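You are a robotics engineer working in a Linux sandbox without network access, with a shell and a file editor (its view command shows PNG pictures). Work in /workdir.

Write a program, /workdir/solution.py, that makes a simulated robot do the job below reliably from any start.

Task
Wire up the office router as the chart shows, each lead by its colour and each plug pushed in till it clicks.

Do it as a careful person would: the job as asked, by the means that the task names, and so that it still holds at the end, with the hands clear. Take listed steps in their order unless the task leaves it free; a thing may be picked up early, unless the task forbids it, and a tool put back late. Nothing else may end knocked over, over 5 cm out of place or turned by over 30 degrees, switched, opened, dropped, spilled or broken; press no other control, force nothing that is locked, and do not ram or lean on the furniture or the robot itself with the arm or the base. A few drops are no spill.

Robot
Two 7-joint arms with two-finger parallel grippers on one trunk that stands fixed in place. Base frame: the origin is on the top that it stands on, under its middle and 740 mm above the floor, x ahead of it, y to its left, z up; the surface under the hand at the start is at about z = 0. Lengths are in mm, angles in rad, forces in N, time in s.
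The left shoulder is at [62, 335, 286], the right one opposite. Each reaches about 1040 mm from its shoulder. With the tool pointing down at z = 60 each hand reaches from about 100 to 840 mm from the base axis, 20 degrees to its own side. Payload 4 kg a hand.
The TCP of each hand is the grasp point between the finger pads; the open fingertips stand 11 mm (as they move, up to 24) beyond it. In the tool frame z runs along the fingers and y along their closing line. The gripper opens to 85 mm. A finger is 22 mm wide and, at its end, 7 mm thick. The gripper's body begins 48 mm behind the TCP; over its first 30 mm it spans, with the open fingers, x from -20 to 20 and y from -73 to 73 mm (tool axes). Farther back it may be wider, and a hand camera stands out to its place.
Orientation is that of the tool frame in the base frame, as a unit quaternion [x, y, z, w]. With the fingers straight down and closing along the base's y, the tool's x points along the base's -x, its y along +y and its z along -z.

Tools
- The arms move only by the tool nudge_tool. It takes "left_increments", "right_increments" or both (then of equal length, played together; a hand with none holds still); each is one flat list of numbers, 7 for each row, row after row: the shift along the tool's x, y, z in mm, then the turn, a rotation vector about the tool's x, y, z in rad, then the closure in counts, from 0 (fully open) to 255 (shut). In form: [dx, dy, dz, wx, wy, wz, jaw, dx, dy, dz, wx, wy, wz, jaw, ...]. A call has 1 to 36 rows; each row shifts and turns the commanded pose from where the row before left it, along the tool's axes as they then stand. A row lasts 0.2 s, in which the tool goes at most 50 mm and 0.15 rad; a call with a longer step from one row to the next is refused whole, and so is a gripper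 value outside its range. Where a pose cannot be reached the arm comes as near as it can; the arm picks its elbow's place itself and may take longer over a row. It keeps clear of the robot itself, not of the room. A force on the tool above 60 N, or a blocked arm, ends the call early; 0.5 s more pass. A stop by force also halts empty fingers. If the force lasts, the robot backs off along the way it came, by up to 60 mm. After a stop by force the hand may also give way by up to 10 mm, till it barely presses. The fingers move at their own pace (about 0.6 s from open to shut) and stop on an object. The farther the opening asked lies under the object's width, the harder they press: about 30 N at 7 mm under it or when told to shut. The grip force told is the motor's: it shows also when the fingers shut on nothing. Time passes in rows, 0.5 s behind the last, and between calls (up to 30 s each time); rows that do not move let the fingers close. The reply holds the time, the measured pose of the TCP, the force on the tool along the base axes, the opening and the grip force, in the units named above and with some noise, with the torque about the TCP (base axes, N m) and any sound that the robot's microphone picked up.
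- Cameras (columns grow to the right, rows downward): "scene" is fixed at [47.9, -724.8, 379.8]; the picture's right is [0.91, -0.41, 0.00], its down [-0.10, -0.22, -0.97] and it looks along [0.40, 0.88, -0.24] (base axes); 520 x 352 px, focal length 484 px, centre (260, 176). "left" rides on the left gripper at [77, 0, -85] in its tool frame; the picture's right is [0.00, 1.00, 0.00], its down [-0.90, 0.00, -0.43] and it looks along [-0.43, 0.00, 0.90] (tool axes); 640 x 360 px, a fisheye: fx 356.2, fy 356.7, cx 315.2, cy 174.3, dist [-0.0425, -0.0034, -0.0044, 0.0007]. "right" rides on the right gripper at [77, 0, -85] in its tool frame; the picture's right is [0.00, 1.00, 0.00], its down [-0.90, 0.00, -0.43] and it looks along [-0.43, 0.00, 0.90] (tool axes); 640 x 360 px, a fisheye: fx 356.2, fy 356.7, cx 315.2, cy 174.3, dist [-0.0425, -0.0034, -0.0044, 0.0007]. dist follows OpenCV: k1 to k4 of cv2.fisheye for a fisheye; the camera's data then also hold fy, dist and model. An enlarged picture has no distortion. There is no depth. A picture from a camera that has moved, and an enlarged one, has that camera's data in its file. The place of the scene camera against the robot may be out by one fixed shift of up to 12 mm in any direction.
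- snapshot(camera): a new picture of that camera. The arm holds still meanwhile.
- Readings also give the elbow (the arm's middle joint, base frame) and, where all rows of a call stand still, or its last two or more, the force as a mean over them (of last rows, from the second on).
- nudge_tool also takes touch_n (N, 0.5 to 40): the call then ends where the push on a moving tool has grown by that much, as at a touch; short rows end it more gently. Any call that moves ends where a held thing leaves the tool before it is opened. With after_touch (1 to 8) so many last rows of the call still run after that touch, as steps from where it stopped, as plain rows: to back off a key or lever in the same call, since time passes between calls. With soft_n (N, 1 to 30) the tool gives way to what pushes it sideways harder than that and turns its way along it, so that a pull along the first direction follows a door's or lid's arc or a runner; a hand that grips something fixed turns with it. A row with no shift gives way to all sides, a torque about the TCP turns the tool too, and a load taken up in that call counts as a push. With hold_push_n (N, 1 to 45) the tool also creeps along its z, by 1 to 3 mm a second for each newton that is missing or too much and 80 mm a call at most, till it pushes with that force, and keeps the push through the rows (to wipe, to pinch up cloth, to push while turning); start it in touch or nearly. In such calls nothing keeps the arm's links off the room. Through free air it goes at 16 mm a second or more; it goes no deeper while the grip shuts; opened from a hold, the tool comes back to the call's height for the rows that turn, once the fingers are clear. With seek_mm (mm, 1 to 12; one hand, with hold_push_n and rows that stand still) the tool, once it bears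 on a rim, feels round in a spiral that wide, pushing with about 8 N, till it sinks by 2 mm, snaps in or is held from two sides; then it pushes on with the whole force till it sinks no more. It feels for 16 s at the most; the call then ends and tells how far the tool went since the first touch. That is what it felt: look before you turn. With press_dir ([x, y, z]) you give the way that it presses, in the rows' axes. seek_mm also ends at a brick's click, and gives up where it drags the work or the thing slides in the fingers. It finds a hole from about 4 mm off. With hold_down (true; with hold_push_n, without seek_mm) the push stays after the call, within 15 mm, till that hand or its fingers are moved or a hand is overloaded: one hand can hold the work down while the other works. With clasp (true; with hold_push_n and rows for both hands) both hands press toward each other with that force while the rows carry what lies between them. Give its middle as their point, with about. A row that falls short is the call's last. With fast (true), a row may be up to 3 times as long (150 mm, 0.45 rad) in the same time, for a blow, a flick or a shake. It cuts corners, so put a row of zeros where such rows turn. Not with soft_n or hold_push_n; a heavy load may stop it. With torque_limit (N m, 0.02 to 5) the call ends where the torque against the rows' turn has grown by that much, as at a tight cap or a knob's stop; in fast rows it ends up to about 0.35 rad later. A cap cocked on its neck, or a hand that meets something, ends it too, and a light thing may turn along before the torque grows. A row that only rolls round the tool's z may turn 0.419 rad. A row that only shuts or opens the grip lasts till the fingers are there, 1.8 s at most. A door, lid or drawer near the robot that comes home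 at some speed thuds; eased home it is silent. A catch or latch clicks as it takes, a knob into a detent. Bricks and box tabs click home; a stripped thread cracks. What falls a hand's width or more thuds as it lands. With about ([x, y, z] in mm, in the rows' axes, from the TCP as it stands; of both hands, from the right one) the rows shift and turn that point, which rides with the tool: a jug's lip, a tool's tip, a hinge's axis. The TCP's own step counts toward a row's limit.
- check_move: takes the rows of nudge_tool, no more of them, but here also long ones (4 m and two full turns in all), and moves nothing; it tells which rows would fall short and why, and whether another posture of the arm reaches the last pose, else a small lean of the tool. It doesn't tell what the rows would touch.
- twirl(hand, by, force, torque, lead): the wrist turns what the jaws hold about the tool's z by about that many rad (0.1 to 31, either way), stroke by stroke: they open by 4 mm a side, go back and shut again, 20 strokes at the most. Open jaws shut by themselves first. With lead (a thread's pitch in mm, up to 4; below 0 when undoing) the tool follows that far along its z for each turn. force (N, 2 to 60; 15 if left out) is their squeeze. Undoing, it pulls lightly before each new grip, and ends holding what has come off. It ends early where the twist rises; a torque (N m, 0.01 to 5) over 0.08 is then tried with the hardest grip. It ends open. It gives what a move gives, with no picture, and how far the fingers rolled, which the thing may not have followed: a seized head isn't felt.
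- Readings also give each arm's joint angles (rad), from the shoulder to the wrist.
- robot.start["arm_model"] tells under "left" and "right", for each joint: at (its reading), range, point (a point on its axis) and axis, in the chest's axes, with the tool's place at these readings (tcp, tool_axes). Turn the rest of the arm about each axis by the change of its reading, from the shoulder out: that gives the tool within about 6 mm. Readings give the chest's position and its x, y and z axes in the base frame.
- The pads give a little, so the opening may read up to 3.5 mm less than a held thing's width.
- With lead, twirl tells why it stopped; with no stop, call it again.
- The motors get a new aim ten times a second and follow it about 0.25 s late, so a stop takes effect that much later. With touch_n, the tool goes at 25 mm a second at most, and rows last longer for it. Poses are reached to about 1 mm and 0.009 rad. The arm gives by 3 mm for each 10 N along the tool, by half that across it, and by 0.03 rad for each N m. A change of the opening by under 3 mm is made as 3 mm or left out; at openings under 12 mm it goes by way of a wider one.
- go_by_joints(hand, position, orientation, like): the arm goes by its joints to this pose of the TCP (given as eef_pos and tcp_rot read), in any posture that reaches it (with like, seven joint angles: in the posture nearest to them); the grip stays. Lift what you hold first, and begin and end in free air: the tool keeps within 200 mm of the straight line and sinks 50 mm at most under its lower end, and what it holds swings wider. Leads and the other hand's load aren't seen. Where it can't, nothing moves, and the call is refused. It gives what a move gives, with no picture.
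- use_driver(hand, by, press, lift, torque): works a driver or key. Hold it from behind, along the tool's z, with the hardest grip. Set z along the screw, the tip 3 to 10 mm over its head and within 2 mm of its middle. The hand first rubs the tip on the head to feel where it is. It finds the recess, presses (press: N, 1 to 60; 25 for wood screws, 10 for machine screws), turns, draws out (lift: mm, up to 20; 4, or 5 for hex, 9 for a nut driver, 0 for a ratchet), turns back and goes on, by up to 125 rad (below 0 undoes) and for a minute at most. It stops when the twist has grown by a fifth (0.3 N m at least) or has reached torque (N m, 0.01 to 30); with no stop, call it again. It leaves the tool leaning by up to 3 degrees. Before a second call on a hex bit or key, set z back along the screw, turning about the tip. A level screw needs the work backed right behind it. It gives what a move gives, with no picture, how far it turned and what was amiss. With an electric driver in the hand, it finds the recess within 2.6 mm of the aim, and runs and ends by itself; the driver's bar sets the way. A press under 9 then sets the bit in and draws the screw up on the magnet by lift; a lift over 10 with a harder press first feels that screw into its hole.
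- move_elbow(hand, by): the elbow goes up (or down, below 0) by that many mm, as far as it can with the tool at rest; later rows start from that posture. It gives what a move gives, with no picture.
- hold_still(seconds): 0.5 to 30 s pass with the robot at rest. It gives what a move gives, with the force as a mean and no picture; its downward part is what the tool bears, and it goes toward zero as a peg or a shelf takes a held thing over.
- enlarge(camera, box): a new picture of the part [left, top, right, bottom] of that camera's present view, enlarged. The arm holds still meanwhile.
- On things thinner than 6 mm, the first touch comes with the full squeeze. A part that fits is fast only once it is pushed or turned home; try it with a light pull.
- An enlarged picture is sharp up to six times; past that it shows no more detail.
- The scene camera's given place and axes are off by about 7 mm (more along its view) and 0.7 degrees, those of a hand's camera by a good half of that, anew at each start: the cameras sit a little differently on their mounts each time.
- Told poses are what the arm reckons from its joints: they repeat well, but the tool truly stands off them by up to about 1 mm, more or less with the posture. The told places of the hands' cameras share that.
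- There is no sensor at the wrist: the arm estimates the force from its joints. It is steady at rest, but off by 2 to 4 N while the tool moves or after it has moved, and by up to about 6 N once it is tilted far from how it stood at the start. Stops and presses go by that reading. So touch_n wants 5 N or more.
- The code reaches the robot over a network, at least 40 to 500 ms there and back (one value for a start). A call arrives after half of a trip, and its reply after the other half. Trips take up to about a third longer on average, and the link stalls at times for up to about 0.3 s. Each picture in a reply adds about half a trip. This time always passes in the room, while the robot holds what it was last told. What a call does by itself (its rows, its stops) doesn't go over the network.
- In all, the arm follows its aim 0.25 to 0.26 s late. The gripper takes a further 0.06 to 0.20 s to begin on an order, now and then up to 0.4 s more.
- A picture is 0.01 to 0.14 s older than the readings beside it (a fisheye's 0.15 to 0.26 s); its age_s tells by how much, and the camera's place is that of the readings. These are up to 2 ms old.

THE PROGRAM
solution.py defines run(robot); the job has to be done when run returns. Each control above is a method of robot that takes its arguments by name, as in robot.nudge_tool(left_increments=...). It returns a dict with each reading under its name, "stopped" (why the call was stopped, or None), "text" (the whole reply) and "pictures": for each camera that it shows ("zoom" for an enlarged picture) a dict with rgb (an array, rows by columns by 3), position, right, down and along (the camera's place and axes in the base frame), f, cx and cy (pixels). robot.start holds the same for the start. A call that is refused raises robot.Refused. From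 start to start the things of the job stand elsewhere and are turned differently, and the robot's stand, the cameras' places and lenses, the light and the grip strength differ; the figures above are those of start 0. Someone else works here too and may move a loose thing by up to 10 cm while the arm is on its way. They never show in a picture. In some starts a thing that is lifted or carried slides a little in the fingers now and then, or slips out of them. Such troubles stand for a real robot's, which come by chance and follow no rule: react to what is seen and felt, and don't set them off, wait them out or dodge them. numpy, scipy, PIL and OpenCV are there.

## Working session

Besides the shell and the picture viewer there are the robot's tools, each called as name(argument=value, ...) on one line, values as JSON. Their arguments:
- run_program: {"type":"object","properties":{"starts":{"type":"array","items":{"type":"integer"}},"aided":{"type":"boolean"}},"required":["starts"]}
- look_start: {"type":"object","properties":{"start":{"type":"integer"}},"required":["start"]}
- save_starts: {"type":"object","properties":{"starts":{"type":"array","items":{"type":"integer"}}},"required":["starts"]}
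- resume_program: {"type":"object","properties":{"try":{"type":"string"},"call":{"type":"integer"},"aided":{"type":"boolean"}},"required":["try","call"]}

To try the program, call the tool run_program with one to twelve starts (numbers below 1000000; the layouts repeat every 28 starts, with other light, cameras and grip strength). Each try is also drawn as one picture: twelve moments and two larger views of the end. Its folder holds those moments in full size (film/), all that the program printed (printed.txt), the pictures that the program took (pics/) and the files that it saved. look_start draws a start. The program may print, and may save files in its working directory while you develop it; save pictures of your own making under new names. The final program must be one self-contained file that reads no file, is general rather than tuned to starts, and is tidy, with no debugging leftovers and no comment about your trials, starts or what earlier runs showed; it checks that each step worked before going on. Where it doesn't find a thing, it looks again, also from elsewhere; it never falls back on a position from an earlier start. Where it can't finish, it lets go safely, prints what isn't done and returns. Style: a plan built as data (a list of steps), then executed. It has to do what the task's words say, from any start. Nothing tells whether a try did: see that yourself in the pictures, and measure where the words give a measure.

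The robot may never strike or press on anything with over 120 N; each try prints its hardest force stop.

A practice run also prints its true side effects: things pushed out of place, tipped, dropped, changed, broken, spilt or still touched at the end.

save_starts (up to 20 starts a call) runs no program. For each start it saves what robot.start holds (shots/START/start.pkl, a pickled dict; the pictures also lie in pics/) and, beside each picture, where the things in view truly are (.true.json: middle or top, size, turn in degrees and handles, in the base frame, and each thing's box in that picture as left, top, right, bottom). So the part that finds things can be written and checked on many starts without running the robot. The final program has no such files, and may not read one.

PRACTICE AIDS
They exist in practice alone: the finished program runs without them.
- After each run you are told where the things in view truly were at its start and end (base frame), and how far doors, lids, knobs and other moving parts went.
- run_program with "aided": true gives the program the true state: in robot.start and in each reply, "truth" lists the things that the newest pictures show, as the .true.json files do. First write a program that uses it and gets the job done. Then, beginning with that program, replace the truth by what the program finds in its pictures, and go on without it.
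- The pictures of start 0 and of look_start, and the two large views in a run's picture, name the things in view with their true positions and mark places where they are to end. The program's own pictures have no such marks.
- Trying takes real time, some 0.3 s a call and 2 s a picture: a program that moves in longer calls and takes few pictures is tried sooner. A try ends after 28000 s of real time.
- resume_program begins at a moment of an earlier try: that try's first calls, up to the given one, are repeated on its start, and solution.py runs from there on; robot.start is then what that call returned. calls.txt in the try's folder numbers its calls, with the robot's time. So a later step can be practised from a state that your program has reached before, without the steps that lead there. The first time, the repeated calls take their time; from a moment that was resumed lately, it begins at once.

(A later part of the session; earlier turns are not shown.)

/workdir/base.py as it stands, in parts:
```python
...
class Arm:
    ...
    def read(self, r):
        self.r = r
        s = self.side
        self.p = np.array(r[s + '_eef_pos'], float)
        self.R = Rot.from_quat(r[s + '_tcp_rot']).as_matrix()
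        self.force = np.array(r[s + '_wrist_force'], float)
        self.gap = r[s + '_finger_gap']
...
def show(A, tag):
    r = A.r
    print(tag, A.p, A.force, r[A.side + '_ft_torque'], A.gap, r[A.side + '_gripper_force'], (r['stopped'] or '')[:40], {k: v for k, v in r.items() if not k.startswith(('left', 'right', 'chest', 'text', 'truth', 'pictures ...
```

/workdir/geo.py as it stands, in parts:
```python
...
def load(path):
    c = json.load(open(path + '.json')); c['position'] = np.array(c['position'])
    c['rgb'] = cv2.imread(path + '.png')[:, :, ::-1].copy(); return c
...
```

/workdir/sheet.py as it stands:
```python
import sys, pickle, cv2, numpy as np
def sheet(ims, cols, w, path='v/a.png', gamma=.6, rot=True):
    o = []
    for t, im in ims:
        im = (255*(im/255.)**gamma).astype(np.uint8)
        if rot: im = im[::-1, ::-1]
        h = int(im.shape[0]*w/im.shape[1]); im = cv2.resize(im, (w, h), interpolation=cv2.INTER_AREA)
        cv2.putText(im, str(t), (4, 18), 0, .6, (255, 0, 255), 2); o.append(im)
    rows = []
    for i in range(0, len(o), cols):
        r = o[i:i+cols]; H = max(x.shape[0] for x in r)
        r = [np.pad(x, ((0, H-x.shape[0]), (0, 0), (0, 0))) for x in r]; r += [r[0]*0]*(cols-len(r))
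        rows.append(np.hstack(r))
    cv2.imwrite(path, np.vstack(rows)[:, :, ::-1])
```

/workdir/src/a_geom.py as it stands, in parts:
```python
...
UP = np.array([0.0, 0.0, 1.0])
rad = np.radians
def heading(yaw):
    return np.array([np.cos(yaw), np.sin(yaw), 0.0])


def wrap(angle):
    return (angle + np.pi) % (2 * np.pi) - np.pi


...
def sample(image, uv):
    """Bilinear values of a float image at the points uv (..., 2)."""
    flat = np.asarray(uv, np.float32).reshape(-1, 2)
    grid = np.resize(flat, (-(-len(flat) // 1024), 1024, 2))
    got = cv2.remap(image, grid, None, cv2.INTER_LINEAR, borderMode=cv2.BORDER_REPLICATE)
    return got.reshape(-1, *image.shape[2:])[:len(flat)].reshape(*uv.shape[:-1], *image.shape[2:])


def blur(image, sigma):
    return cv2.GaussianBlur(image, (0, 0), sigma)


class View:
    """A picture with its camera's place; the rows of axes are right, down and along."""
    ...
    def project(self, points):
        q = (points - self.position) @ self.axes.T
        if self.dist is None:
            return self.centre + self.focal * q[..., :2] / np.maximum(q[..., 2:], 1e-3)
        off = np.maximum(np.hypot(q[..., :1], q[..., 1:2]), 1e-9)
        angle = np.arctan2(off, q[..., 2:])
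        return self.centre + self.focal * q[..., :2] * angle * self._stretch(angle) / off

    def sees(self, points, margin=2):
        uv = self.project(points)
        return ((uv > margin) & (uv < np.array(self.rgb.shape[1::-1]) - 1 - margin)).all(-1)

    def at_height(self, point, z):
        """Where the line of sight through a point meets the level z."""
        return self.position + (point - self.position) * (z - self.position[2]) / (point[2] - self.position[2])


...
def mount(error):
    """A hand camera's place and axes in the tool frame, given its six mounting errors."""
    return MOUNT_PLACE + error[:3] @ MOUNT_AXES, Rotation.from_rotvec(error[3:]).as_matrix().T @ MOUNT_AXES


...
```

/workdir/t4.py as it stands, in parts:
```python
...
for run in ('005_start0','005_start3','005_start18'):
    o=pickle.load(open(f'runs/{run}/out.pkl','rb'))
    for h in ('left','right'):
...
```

View /workdir/v/a.png

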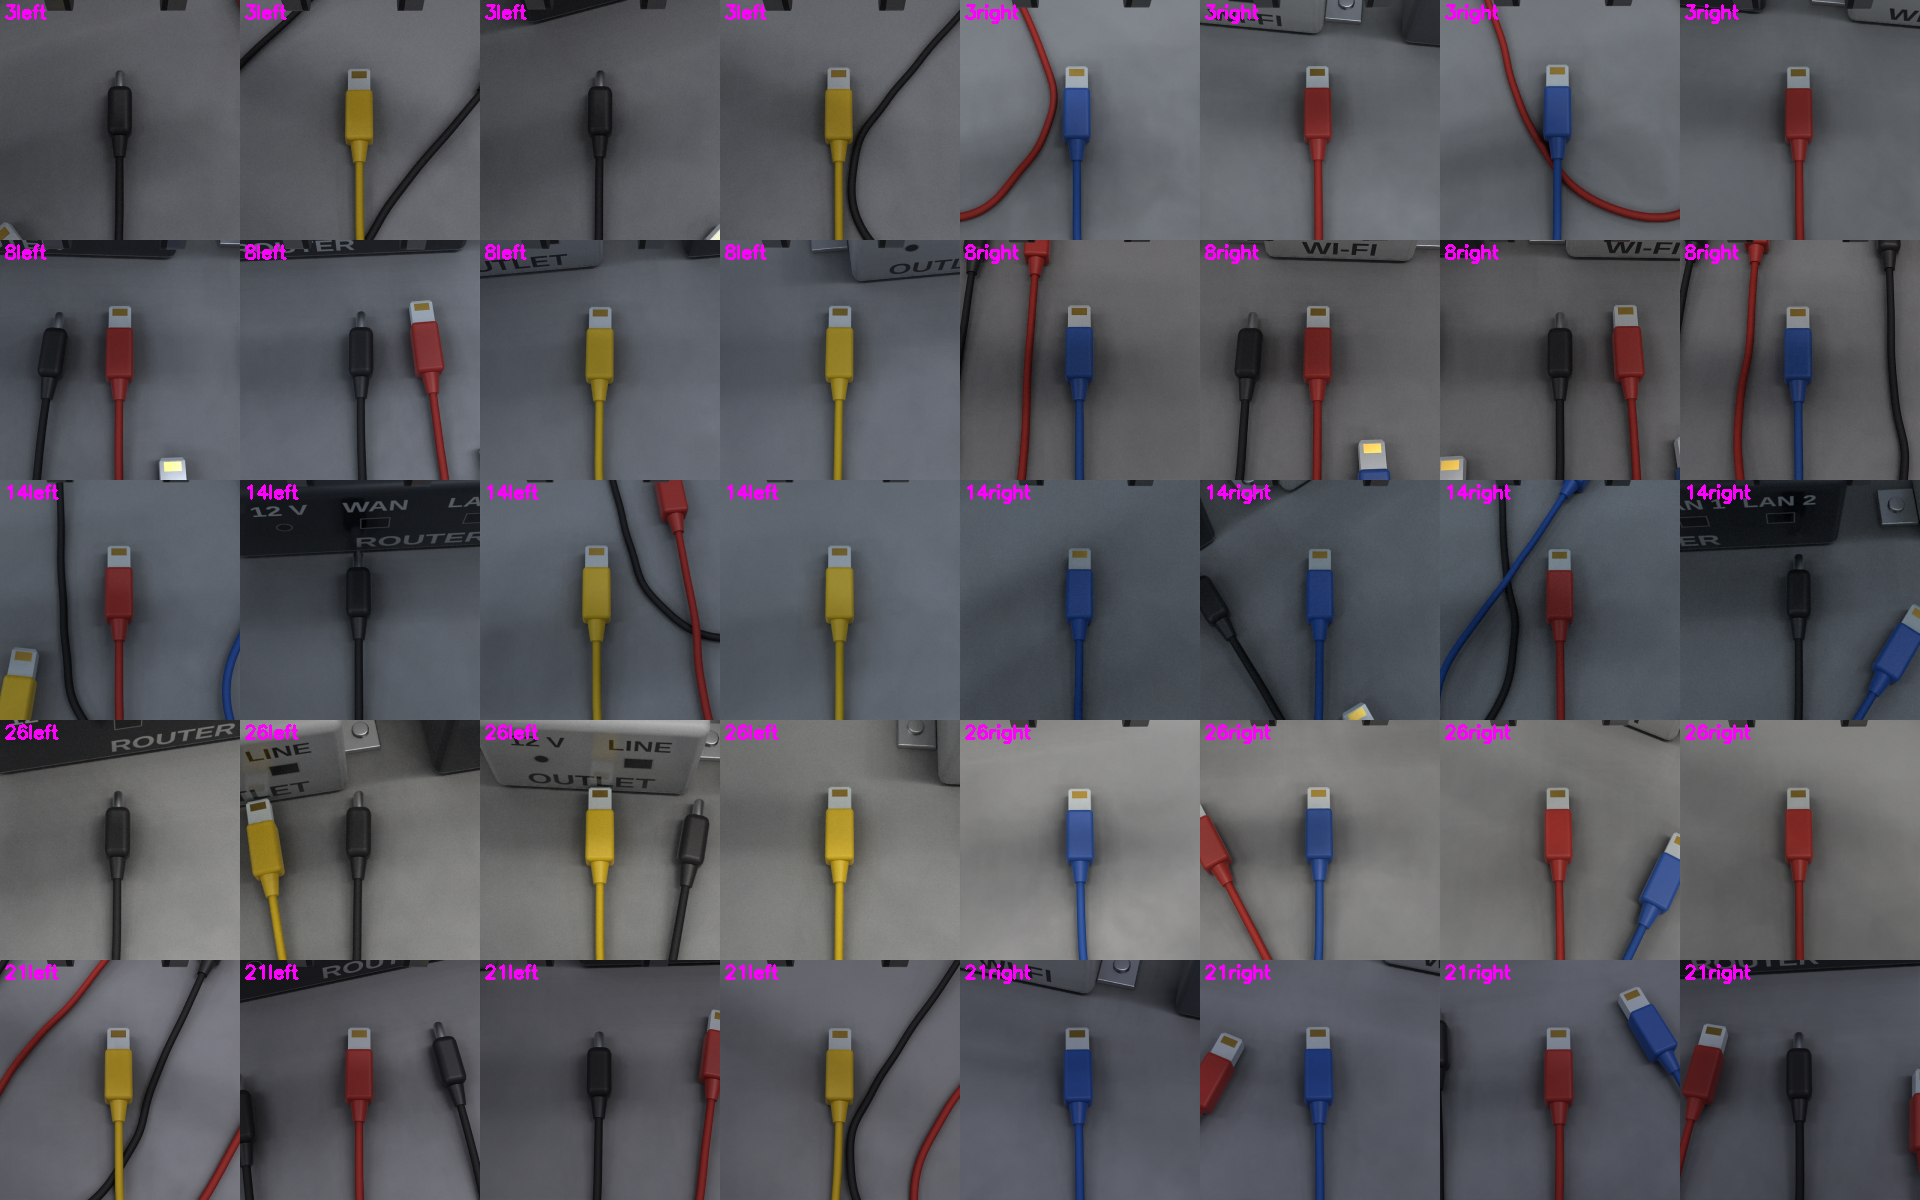

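```bash
cd /workdir && cat > src/c_map.py <<'EOF'
COLOURS = ("black", "yellow", "blue", "red")
PLUG_MIDDLE = 6.5
PLUG_TOP = 12.0


def frame(pose):
    """Rows: ahead, left and up of a pose (x, y, yaw)."""
    return np.array([heading(pose[2]), heading(pose[2] + np.pi / 2), UP])


def spot(pose, z=0.0):
    return np.array([pose[0], pose[1], z])


class ColourMap:
    """Pictures from one place laid on a level rectangle, as how much each point looks like each lead."""

    def __init__(self, views, pose, z, size, scale):
        self.eye, self.middle, self.axes, self.scale = views[0], spot(pose, z), frame(pose)[:2], scale
        self.half = np.array(size) / 2
        cols, rows = np.meshgrid(*(np.arange(n * scale) / scale - n / 2 for n in size))
        self.points = self.middle + np.dstack([cols, rows]) @ self.axes
        rgb, self.seen = np.zeros(self.points.shape, np.float32), np.zeros(cols.shape, bool)
        white = np.median(np.vstack([view.rgb[::4, ::4].reshape(-1, 3) for view in views]), 0) + 1
        for view in views:
            fresh = view.sees(self.points) & ~self.seen
            rgb[fresh] = sample(view.rgb, view.project(self.points))[fresh] / white
            self.seen |= fresh
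        rgb[~self.seen] = 1
        rgb = blur(rgb, max(0.6, 0.3 * scale))
        r, g, b = np.moveaxis(rgb, 2, 0)
        self.light = rgb.max(2) + 0.05
        hues = dict(yellow=2 * g - b - np.maximum(r, g), red=r - g - np.abs(g - b), blue=b - np.maximum(r, g))
        self.maps = {name: np.clip(hue / self.light / 0.16 - 0.35, 0, 1) for name, hue in hues.items()}
        table = cv2.morphologyEx(self.light, cv2.MORPH_CLOSE, np.ones((21 * scale | 1,) * 2, np.uint8))
        tinted = cv2.dilate(np.maximum.reduce(list(self.maps.values())), np.ones((2 * scale + 1,) * 2, np.uint8))
        self.maps["black"] = np.clip((1 - self.light / table) / 0.25 - 0.6, 0, 1) * (1 - tinted)

    def at(self, image, points):
        """The values of one of the maps where these points of the room show."""
        level = self.eye.at_height(points, self.middle[2])
        return sample(image, ((level - self.middle) @ self.axes.T + self.half) * self.scale)


def plug_probes(colour):
    """Points (ahead, left, up) on and round a plug, with weights that give 1 for a clean silhouette."""
    half, front, top = (6.3, 12.5, 10.0) if colour == "black" else (7.0, 13.0, PLUG_TOP)
    edge = [([a, s * half, top], [0, s, 0]) for a in np.arange(-11, 11, 3.0) for s in (1, -1)]
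    edge += [([front, b, PLUG_TOP], [1, 0, 0]) for b in np.linspace(-4, 4, 8)]
    edge += [([a, s * (4.6 + (a + 13) / 8), PLUG_MIDDLE], [0, s, 0]) for a in (-19, -21, -23) for s in (1, -1)]
    points, normals = np.array(edge).transpose(1, 0, 2)
    inner = [*(points - 0.8 * normals), *(points - 2 * normals), *([a, 0, PLUG_MIDDLE] for a in np.arange(-32, 10, 1.5))]
    outer = [*(points + 0.8 * normals), *(points + 2.2 * normals)]
    return np.array(inner + outer), np.r_[np.full(len(inner), 1 / len(inner)), np.full(len(outer), -1 / len(outer))]


def find_plugs(field, colour, allowed, count=5):
    """The likeliest plugs of a colour that lie on the table where allowed, as (score, pose), best first."""
    probes, weights = plug_probes(colour)
    image = blur(field.maps[colour], 0.5 * field.scale)
    bulk = blur(image, 4.0 * field.scale) * allowed
    shifts = np.mgrid[-2:8:2, -1:2, 0:1].reshape(3, -1).T

    def fit(pose, shift=np.zeros((1, 3))):
        return field.at(image, spot(pose) + (probes + shift[:, None]) @ frame(pose)) @ weights

    found = []
    for _ in range(count):
        peak = field.points[np.unravel_index(bulk.argmax(), bulk.shape)]
        if bulk.max() < 0.35:
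            break
        bulk[np.linalg.norm(field.points - peak, axis=2) < 15] = 0
        poses = [np.r_[peak[:2], yaw] for yaw in rad(np.arange(-180, 180, 10))]
        turn, shift = np.unravel_index(np.argmax([fit(pose, shifts) for pose in poses]), (len(poses), len(shifts)))
        pose = poses[turn] + shifts[shift] @ frame(poses[turn])
        best = minimize(lambda p: -fit(p)[0], pose, method="Nelder-Mead",
                        options=dict(initial_simplex=pose + np.diag([1, 1, 0.08, 0])[:, :3], xatol=0.01, fatol=1e-3))
        found.append((-best.fun, best.x))
    found.sort(key=lambda item: -item[0])
    return [item for i, item in enumerate(found) if all(np.hypot(*(item[1] - other[1])[:2]) > 13 for other in found[:i])]
EOF
python3 - <<'EOF'
import re
p='/workdir/src/a_geom.py'
s=open(p).read()
s=s.replace('''    def at_height(self, point, z):
        """Where the line of sight through a point meets the level z."""
        return self.position + (point - self.position) * (z - self.position[2]) / (point[2] - self.position[2])''','''    def at_height(self, points, z):
        """Where the lines of sight through the points meet the level z."""
        rays = points - self.position
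        return self.position + rays * (z - self.position[2]) / rays[..., 2:]''')
open(p,'w').write(s)
EOF
cat > lib.py <<'EOF'
import pickle, glob, time, sys
import numpy as np
exec(''.join(open(f).read() for f in ['src/a_geom.py','src/b_dev.py','src/c_map.py']))
np.set_printoptions(precision=1, suppress=True, linewidth=220)
def view_of(k):
    place, axes = mount(k['err'])
    return View(k['data'], k['place'] + k['axes'] @ place, axes @ k['axes'].T)
def truths(*ks):
    return list({tuple(t['centre']): (t['name'].split()[0], np.r_[t['centre'][:2], rad(t['yaw'] + 90)], t['centre'][2]) for k in ks for t in k['truth'] if 'plug' in t['name']}.values())
def paint(F):
    m = F.maps
    im = np.dstack([m['red'] + m['yellow'] + .6 * m['black'], m['yellow'] + .3 * m['blue'] + .6 * m['black'], m['blue'] + .6 * m['black']])
    return (np.clip(im, 0, 1) * 255).astype(np.uint8).transpose(1, 0, 2).copy()
EOF
cat > t5.py <<'EOF'
from lib import *
from sheet import sheet
E = {c: [] for c in COLOURS}; C = {c: [] for c in COLOURS}; ims = []
for d in sorted(glob.glob('runs/010_start*')):
    K = pickle.load(open(d + '/out.pkl', 'rb'))
    S = [k for k in K if k['tag'] == 'survey']
    for a, b in (S[:2], S[2:]):
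        t0 = time.time()
        F = ColourMap([view_of(a), view_of(b)], (305, -30, 0), 10, (310, 900), 1)
        ims.append((d[-7:], paint(F)))
        line = ''
        for c in COLOURS:
            got = find_plugs(F, c, F.points[..., 0] < 432)
            line += c[:3] + str([round(s, 2) for s, _ in got]) + ' '
            for _, p, z in [t for t in truths(a, b) if t[0] == c]:
                q = min(got[:2], key=lambda g: np.hypot(*(g[1] - p)[:2]))[1]
                E[c].append([*(frame(p)[:2, :2] @ (q - p)[:2]), np.degrees(wrap(q[2] - p[2]))])
        print(d[-7:], line.replace('np.float64', ''), round(time.time() - t0, 2))
    for k in K:
        if k['tag'].startswith('close'):
            c = k['tag'].split()[1]
            _, p, z = min([t for t in truths(k) if t[0] == c], key=lambda t: np.hypot(*(t[1][:2] - k['place'][:2])))
            F = ColourMap([view_of(k)], p, 10, (100, 100), 3)
            got = find_plugs(F, c, np.linalg.norm(F.points - F.middle, axis=2) < 25, 2)
            q = got[0][1]
            C[c].append([*(frame(p)[:2, :2] @ (q - p)[:2]), np.degrees(wrap(q[2] - p[2])), got[0][0] * 10])
for X in E, C:
    for c in COLOURS: print(c, np.mean(X[c], 0), np.std(X[c], 0), np.min(X[c], 0), np.max(X[c], 0))
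sheet(ims[::2], 3, 640, gamma=1)
EOF
python3 t5.py
```

```text
_start1 bla[(0.63), (0.36), (0.35), (0.35), (0.33)] yel[(0.57), (0.55), (0.46), (0.45)] blu[(0.59), (0.57), (0.53), (0.45), (0.45)] red[(0.59), (0.57), (0.48), (0.46), (0.45)]  0.68
_start1 bla[(0.4), (0.34), (0.34), (0.34)] yel[(0.57), (0.56), (0.54), (0.46), (0.45)] blu[(0.62), (0.6), (0.55), (0.46), (0.42)] red[(0.64), (0.6), (0.48), (0.47), (0.44)]  0.61
start10 bla[(0.27), (0.26), (0.26), (0.25), (0.25)] yel[(0.66), (0.59), (0.53), (0.45)] blu[(0.67), (0.6), (0.46), (0.42)] red[(0.62), (0.59), (0.45), (0.43)]  0.61
start10 bla[(0.37), (0.36), (0.34)] yel[(0.63), (0.58), (0.53), (0.46), (0.45)] blu[(0.65), (0.6), (0.46), (0.42)] red[(0.62), (0.6), (0.54), (0.44)]  0.59
start14 bla[(0.37), (0.34), (0.32), (0.32)] yel[(0.64), (0.59), (0.53), (0.47), (0.45)] blu[(0.68), (0.61), (0.47), (0.45)] red[(0.59), (0.58), (0.48)]  0.75
start14 bla[(0.28), (0.25), (0.24), (0.24), (0.24)] yel[(0.58), (0.55), (0.53), (0.46), (0.44)] blu[(0.68), (0.61), (0.47), (0.46)] red[(0.6), (0.59), (0.47), (0.46)]  0.89
start15 bla[(0.6), (0.36), (0.33), (0.33)] yel[(0.57), (0.57), (0.43)] blu[(0.6), (0.59), (0.49), (0.46), (0.44)] red[(0.62), (0.59), (0.49)]  0.67
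start15 bla[(0.37), (0.34), (0.34), (0.33), (0.32)] yel[(0.55), (0.55), (0.45), (0.42)] blu[(0.57), (0.56), (0.47), (0.44), (0.44)] red[(0.58), (0.57), (0.5), (0.43), (0.43)]  0.64
_start2 bla[(0.39), (0.33), (0.24), (0.24), (0.24)] yel[(0.61), (0.57), (0.55), (0.43)] blu[(0.61), (0.57), (0.45), (0.45)] red[(0.58), (0.56), (0.51), (0.45)]  0.66
_start2 bla[(0.24), (0.23), (0.23), (0.23)] yel[(0.6), (0.57), (0.54), (0.45)] blu[(0.61), (0.59), (0.45), (0.45)] red[(0.62), (0.59), (0.5), (0.45)]  0.52
start21 bla[(0.37), (0.34), (0.34), (0.33)] yel[(0.69), (0.59), (0.44)] blu[(0.64), (0.61), (0.45), (0.45)] red[(0.65), (0.59), (0.46)]  0.44
start21 bla[(0.34), (0.33), (0.33), (0.33)] yel[(0.69), (0.59), (0.43), (0.42)] blu[(0.61), (0.59), (0.45), (0.45)] red[(0.59), (0.58), (0.51), (0.46)]  0.43
start24 bla[(0.31), (0.31), (0.29), (0.29), (0.26)] yel[(0.62), (0.6), (0.46), (0.45)] blu[(0.61), (0.58), (0.46), (0.45)] red[(0.65), (0.6), (0.45)]  0.5
start24 bla[(0.36), (0.36), (0.34), (0.34)] yel[(0.58), (0.58), (0.45), (0.45)] blu[(0.6), (0.58), (0.47), (0.45)] red[(0.63), (0.6), (0.46)]  0.45
start26 bla[(0.34), (0.33), (0.33), (0.33)] yel[(0.56), (0.55), (0.46), (0.43)] blu[(0.58), (0.57), (0.46), (0.45)] red[(0.6), (0.57), (0.54), (0.46), (0.45)]  0.44
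start26 bla[(0.25), (0.25), (0.25), (0.25), (0.25)] yel[(0.59), (0.56), (0.46), (0.45)] blu[(0.58), (0.56), (0.46), (0.44)] red[(0.59), (0.57), (0.46), (0.45)]  0.42
start27 bla[(0.31), (0.24), (0.24), (0.24), (0.24)] yel[(0.63), (0.57), (0.43)] blu[(0.61), (0.58), (0.48), (0.46), (0.44)] red[(0.59), (0.59), (0.45)]  0.44
start27 bla[(0.35), (0.33), (0.33), (0.33)] yel[(0.66), (0.57), (0.52), (0.45)] blu[(0.57), (0.55), (0.46), (0.46), (0.45)] red[(0.57), (0.56), (0.54), (0.45), (0.43)]  0.44
_start3 bla[(0.29), (0.27), (0.27), (0.26), (0.26)] yel[(0.65), (0.59), (0.46), (0.46)] blu[(0.63), (0.59), (0.55), (0.47), (0.45)] red[(0.6), (0.58), (0.45), (0.45)]  0.47
_start3 bla[(0.59), (0.36), (0.34), (0.34)] yel[(0.61), (0.57), (0.45), (0.44)] blu[(0.6), (0.58), (0.54), (0.47), (0.44)] red[(0.6), (0.58), (0.45), (0.44)]  0.46
_start5 bla[(0.25), (0.25), (0.25), (0.25), (0.24)] yel[(0.64), (0.58), (0.51), (0.43)] blu[(0.65), (0.61), (0.45)] red[(0.67), (0.6), (0.55), (0.45)]  0.59
_start5 bla[(0.35), (0.35), (0.35), (0.34), (0.34)] yel[(0.56), (0.56), (0.42)] blu[(0.64), (0.61), (0.53), (0.45)] red[(0.66), (0.61), (0.5), (0.45)]  0.47
_start8 bla[(0.37), (0.34), (0.34), (0.33)] yel[(0.57), (0.54), (0.46), (0.45)] blu[(0.71), (0.61), (0.53), (0.47), (0.45)] red[(0.63), (0.59), (0.45)]  0.45
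_start8 bla[(0.34), (0.34), (0.33), (0.33)] yel[(0.56), (0.55), (0.54), (0.45), (0.45)] blu[(0.7), (0.63), (0.47), (0.46), (0.45)] red[(0.64), (0.6), (0.45)]  0.42
black [-81.9 316.5 -27.4] [ 91.1 139.3  41.8] [-237.7 -108.8 -106.2] [154.5 544.3  25. ]
yellow [-1.1  0.5  0.4] [1.1 1.  1.4] [-3.4 -2.3 -5.2] [1.1 2.4 2.5]
blue [-1.7 -0.3 -0.7] [1. 1. 1.] [-3.5 -2.7 -2.3] [0.7 1.7 4.2]
red [-1.4 -0.2 -0.4] [0.9 1.4 1.4] [-3.4 -3.6 -3.2] [0.6 2.4 3.1]
black [-0.2  0.1 -1.   5.5] [3.7 0.5 2.  0.5] [-15.3  -0.9  -3.9   4.4] [8.9 1.  6.2 6.4]
yellow [-1.4 -0.2  0.   9.2] [0.6 0.5 0.3 0. ] [-2.6 -0.8 -0.8  9.1] [-0.7  0.9  0.4  9.3]
blue [-1.   0.   0.   9.2] [0.5 0.4 0.3 0.1] [-1.6 -0.8 -0.5  9. ] [0.4 0.6 0.6 9.3]
red [-1.1 -0.   0.   9.1] [0.5 0.6 0.3 0.1] [-2.2 -1.3 -0.4  8.9] [0.  0.8 0.4 9.2]
```

View /workdir/v/a.png

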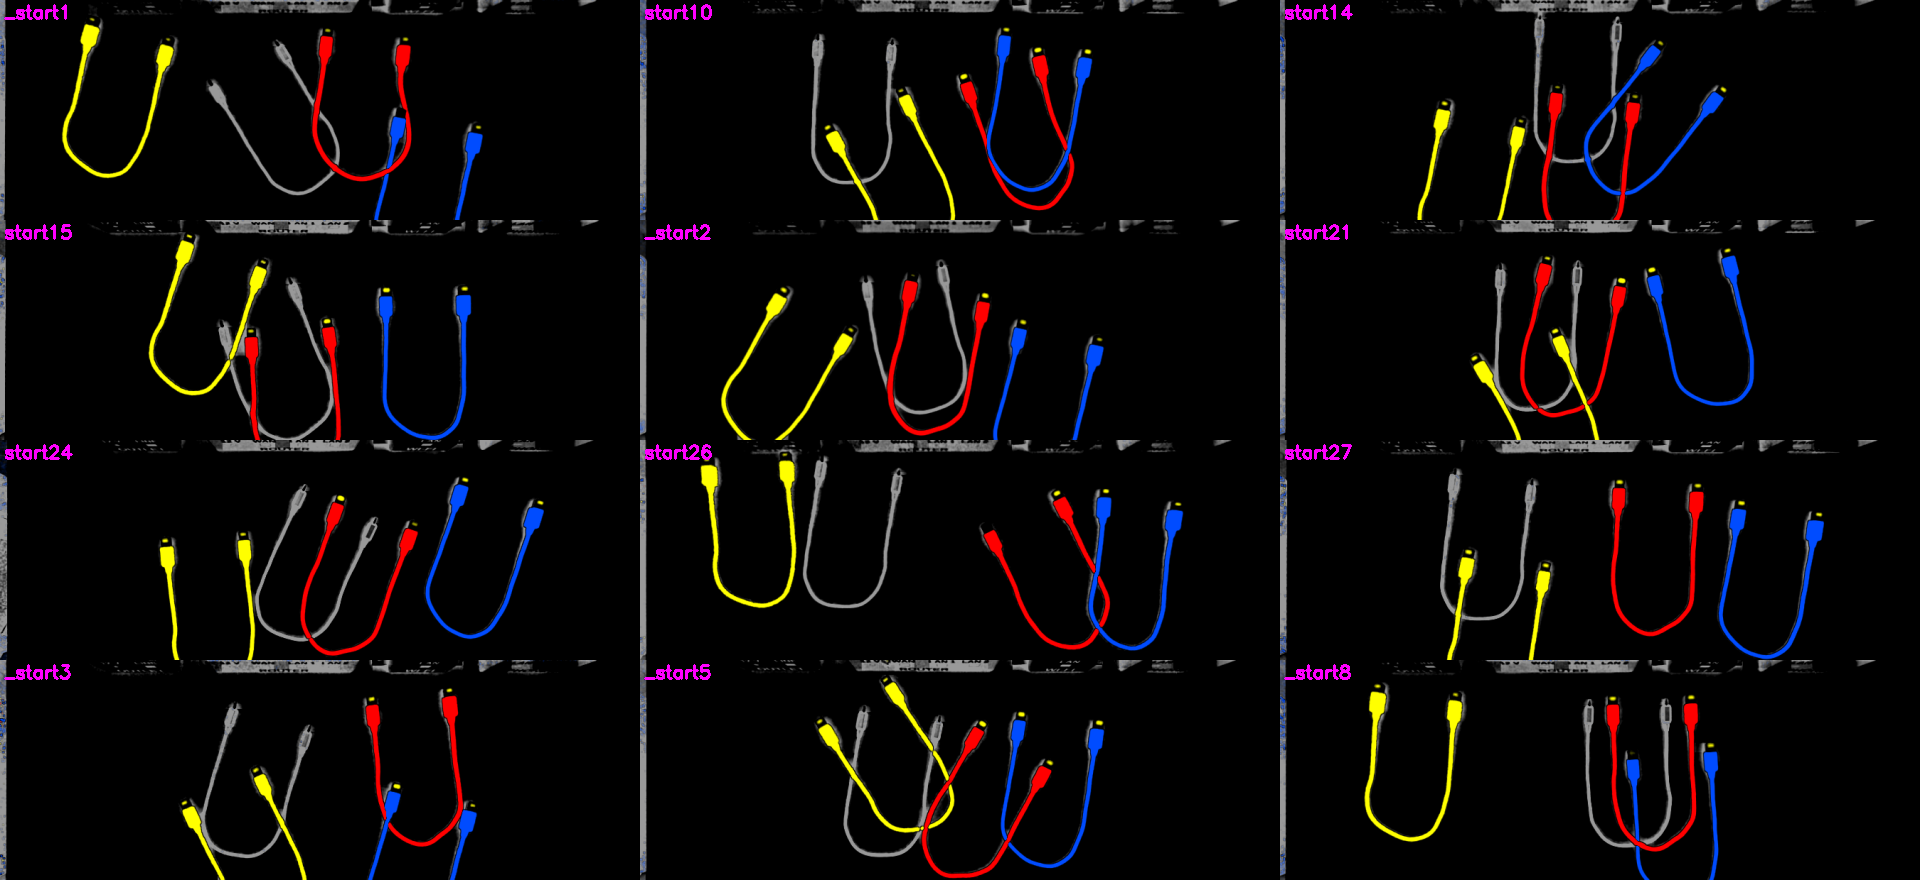

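```bash
cd /workdir && python3 - <<'EOF'
p='/workdir/src/c_map.py'
s=open(p).read()
a=s.index("        rgb = blur(rgb, max(0.6"); b=s.index("    def at(self")
s=s[:a]+'''        r, g, b = np.moveaxis(blur(rgb, 0.25 * scale + 0.15), 2, 0)
        self.light = np.maximum.reduce([r, g, b]) + 0.05
        table = cv2.morphologyEx(self.light, cv2.MORPH_CLOSE, self.square(21))
        hues = dict(yellow=2 * g - b - np.maximum(r, g), red=r - g - np.abs(g - b), blue=b - np.maximum(r, g))
        self.maps = {name: self.level(hue / self.light - 0.04, 0.2) for name, hue in hues.items()}
        tinted = cv2.dilate(np.maximum.reduce(list(self.maps.values())), self.square(2))
        self.maps["black"] = self.level((1 - self.light / table - 0.15) * (1 - tinted), 0.25)

    def square(self, side):
        return np.ones((side * self.scale | 1,) * 2, np.uint8)

    def level(self, raw, weakest):
        """A map scaled to its strongest value nearby, so that an edge lies at one half."""
        return np.clip(2 * raw / np.maximum(cv2.dilate(raw, self.square(5)), weakest) - 0.5, 0, 1)

'''+s[b:]
a=s.index("def plug_probes"); b=s.index("def find_plugs")
s=s[:a]+'''def plug_probes(colour):
    """Points (ahead, left, up) on and round a plug, with weights that give 1 for a clean silhouette."""
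    half, front = (6.5, 12.0) if colour == "black" else (7.0, 12.5)
    outline = [([a, s * half, 10], [0, s, 0], 3) for a in np.arange(-11, 11, 3.0) for s in (1, -1)]
    outline += [([front, b, PLUG_TOP], [1, 0, 0], 5) for b in (-4.5, -3.5, 3.5, 4.5)]
    outline += [([a, s * half_boot, PLUG_MIDDLE], [0, s, 0], 3)
                for a, half_boot in ((-19, 3.9), (-22, 3.5), (-25, 2.8), (-30, 2.2)) for s in (1, -1)]
    probes = [(np.add(point, np.multiply(out, step)), -np.sign(step) * weight)
              for point, out, weight in outline for step in (-2, -0.9, 0.9, 2)]
    points, weights = map(np.array, zip(*probes))
    return points, 2 * weights / np.abs(weights).sum()


'''+s[b:]
s=s.replace("image = blur(field.maps[colour], 0.5 * field.scale)","image = blur(field.maps[colour], 0.4 * field.scale)")
open(p,'w').write(s)
s=open('t5.py').read()
s=s.replace("F.points[..., 0] < 432)","(F.points[..., 0] < 432) & (F.points[..., 1] < 395))").replace("print(d[-7:], line.replace('np.float64', ''), round(time.time() - t0, 2))","")
s=s.replace("            line +=","            G.setdefault(c, []).append([100 * g[0] for g in (got + [(0,)])[:3]])\n            line +=").replace("ims = []","ims = []; G = {}").replace("for X in E, C:","for X in G, E, C:")
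open('t5.py','w').write(s)
EOF
python3 t5.py
```

```text
black [81.1 63.5 36.5] [ 4.6 14.9 13.5] [61.8 38.8  0. ] [86.4 81.1 56.3]
yellow [74.4 63.4 28.3] [ 9.1  6.  17.4] [58.6 51.3  0. ] [85.8 72.8 44.3]
blue [75.1 62.3 27.9] [ 8.1  6.  16.8] [60.8 52.1  0. ] [87.6 71.5 45.7]
red [85.4 73.9 29.5] [ 3.6  7.2 14.4] [76.7 59.8  0. ] [90.1 85.5 43.9]
black [-4.8  2.5 -4.2] [15.9 15.3 54.4] [-101.    -2.5 -179.9] [  1.3 106.6 165.5]
yellow [-1.4 -0.7 -1.5] [1.1 1.5 2.9] [ -3.9  -4.8 -10.2] [1.  2.2 3. ]
blue [-1.9  1.3  2.1] [1.  2.1 4.1] [-3.8 -3.1 -2.5] [ 0.4  5.9 10.1]
red [-1.7  0.5  0.3] [1.  1.  1.6] [-4.2 -1.4 -1.8] [0.5 4.1 6.8]
black [-0.   0.2  0.   8.1] [0.7 0.5 0.3 0.4] [-1.5 -0.6 -0.7  7.2] [1.6 1.1 0.9 8.7]
yellow [-1.2 -0.2  0.   9.7] [0.6 0.5 0.3 0. ] [-2.3 -0.9 -0.8  9.6] [-0.5  0.9  0.6  9.7]
blue [-0.7  0.  -0.   9.7] [0.5 0.4 0.3 0. ] [-1.4 -0.8 -0.5  9.7] [0.6 0.6 0.6 9.7]
red [-0.9 -0.   0.   9.7] [0.5 0.6 0.3 0. ] [-2.  -1.3 -0.5  9.6] [0.3 0.8 0.5 9.7]
```

View /workdir/v/a.png

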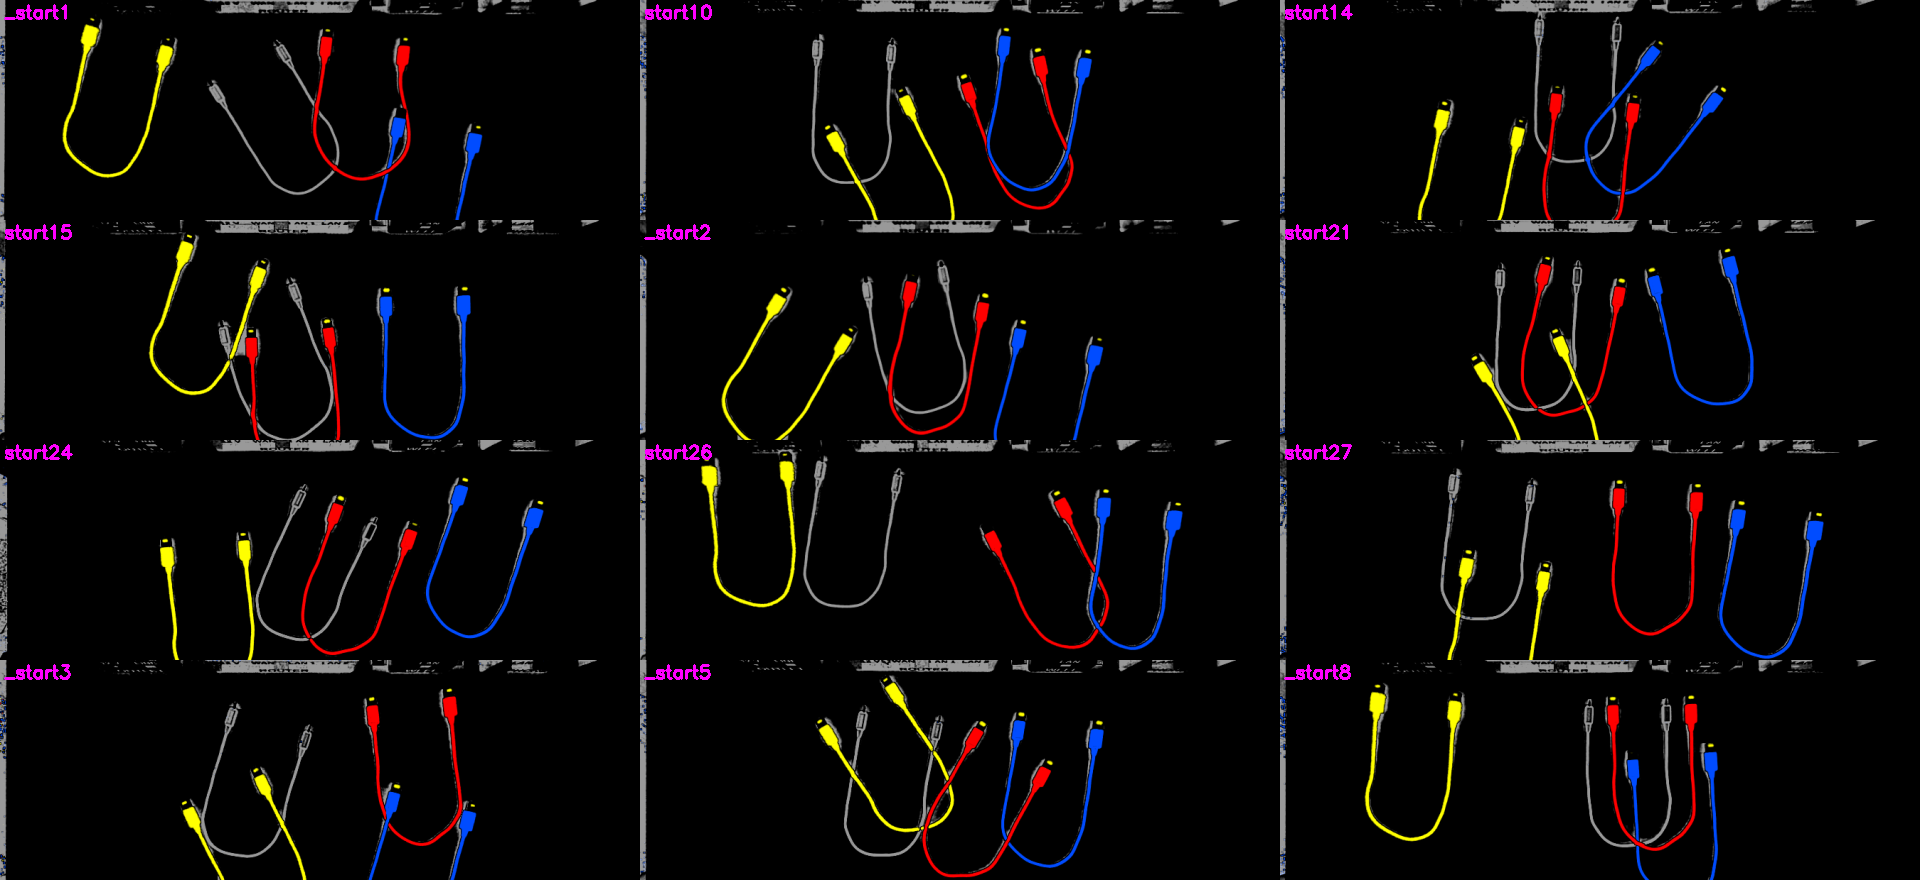

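```bash
cd /workdir && cat > t6.py <<'EOF'
from lib import *
from sheet import sheet
ims = []
for st in (14, 15, 8, 24, 5, 2, 21, 1):
    K = pickle.load(open(f'runs/010_start{st}/out.pkl', 'rb'))
    S = [k for k in K if k['tag'] == 'survey']
    a, b = S[:2]
    for c, p, z in truths(a, b):
        if c == 'black':
            F = ColourMap([view_of(a), view_of(b)], (p[0], p[1], 0), 10, (80, 80), 1)
            table = cv2.morphologyEx(F.light, cv2.MORPH_CLOSE, F.square(21))
            dark = 1 - F.light / table
            ims += [(st, np.dstack([np.clip(F.light.T * 160, 0, 255)] * 3).repeat(3, 0).repeat(3, 1)), ('', cv2.applyColorMap((np.clip(dark.T, 0, 1) * 255).astype(np.uint8), cv2.COLORMAP_JET)[:, :, ::-1].repeat(3, 0).repeat(3, 1))]
sheet(ims, 8, 240, gamma=1)
EOF
python3 t6.py
```

```text
(no output)
```

View /workdir/v/a.png

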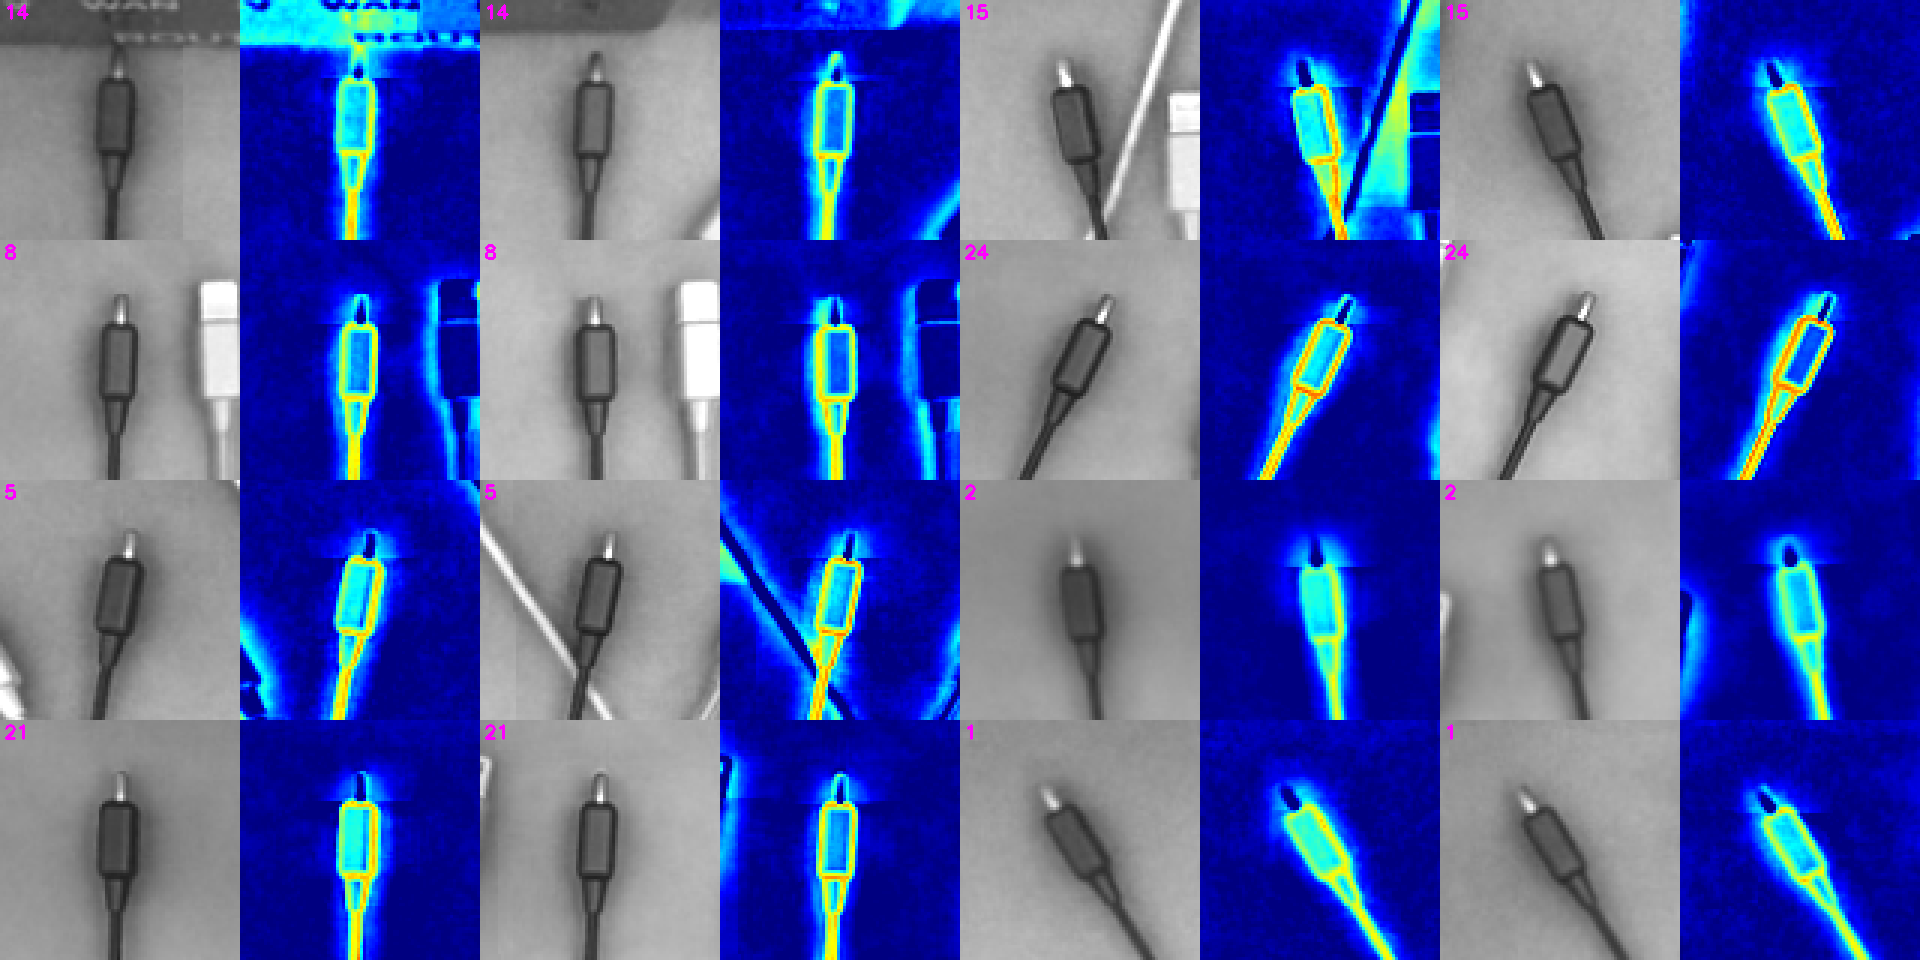

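```bash
cd /workdir && python3 - <<'EOF'
p='/workdir/src/c_map.py'
s=open(p).read()
s=s.replace("table = cv2.morphologyEx(self.light, cv2.MORPH_CLOSE, self.square(21))","table = cv2.medianBlur(np.clip(self.light * 120, 1, 255).astype(np.uint8), 41 * scale | 1) / np.float32(120)")
s=s.replace("(1 - self.light / table - 0.15) * (1 - tinted), 0.25)","(1 - self.light / table - 0.15) * (1 - tinted), 0.3)")
a=s.index("def plug_probes"); b=s.index("def find_plugs")
s=s[:a]+'''def plug_probes(colour):
    """Points (ahead, left, up) on and round a plug's outline, its outer side there, how far above or below
    them the silhouette runs, and weights that give 1 for a clean silhouette."""
    half, front, edge = (6.5, 12.2, 4.0) if colour == "black" else (7.0, 11.7, 5.5)
    outline = [([a, s * half], [0, s], edge, 3) for a in np.arange(-11, 11, 3.0) for s in (1, -1)]
    outline += [([front, b], [1, 0], edge, 5) for b in (-4.5, -3.5, 3.5, 4.5)]
    outline += [([a, s * radius], [0, s], 0, 3)
                for a, radius in ((-19, 3.9), (-22, 3.5), (-25, 2.8), (-30, 2.2)) for s in (1, -1)]
    probes = [([*np.add(point, np.multiply(out, step)), PLUG_MIDDLE], [*out, 0], rise, -np.sign(step) * weight)
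              for point, out, rise, weight in outline for step in (-1.8, -0.9, 0.9, 2)]
    points, outward, rises, weights = map(np.array, zip(*probes))
    return points, outward, rises, 2 * weights / np.abs(weights).sum()


'''+s[b:]
s=s.replace("probes, weights = plug_probes(colour)","probes, outward, rises, weights = plug_probes(colour)")
s=s.replace("""        return field.at(image, spot(pose) + (probes + shift[:, None]) @ frame(pose)) @ weights
""","""        axes = frame(pose)
        facing = np.sign(outward @ axes @ (field.eye.position - spot(pose)))
        return field.at(image, spot(pose) + (probes + shift[:, None]) @ axes - np.outer(facing * rises, UP)) @ weights
""").replace("count=5","count=6").replace("bulk.max() < 0.35","bulk.max() < 0.3")
open(p,'w').write(s)
EOF
python3 t5.py
```

```text
black [81.1 68.2 37.7] [ 8.6 17.4  6.5] [56.6 34.7 28.5] [88.2 84.6 49.7]
yellow [85.6 83.3 31.6] [2.9 3.7 6.5] [79.3 72.3 19.5] [90.  88.  44.3]
blue [91.7 90.3 26.2] [ 1.6  1.9 11. ] [87.4 85.8  0. ] [93.9 92.9 39.6]
red [91.4 90.3 32.6] [1.6 1.8 5. ] [86.9 85.3 25.6] [93.9 92.5 43.5]
black [-3.5  5.1 14.6] [12.1 21.2 67.8] [ -59.5   -1.6 -164.9] [  3.6 106.3 179.3]
yellow [-0.9  0.2  0.4] [1.1 0.8 0.5] [-3.1 -2.  -0.7] [1.7 1.8 1.4]
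blue [-1.   0.1 -0.4] [1.1 0.9 0.3] [-2.9 -2.1 -1.1] [1.4 1.5 0.2]
red [-1.   0.2 -0.3] [1.  0.8 0.4] [-3.5 -1.6 -1.2] [1.1 1.6 0.6]
black [ 0.6  0.1 -0.   8.3] [0.6 0.5 0.4 0.3] [-1.  -0.7 -1.   7.8] [2.1 1.  1.  8.8]
yellow [-0.4 -0.2 -0.   9.7] [0.6 0.5 0.4 0. ] [-1.6 -1.  -1.   9.6] [0.3 0.8 0.7 9.7]
blue [ 0.   0.  -0.   9.7] [0.5 0.4 0.4 0. ] [-0.6 -0.7 -0.8  9.7] [1.4 0.7 0.8 9.7]
red [-0.1  0.   0.1  9.7] [0.5 0.6 0.5 0. ] [-1.2 -1.5 -0.8  9.6] [1.1 0.9 0.8 9.7]
```

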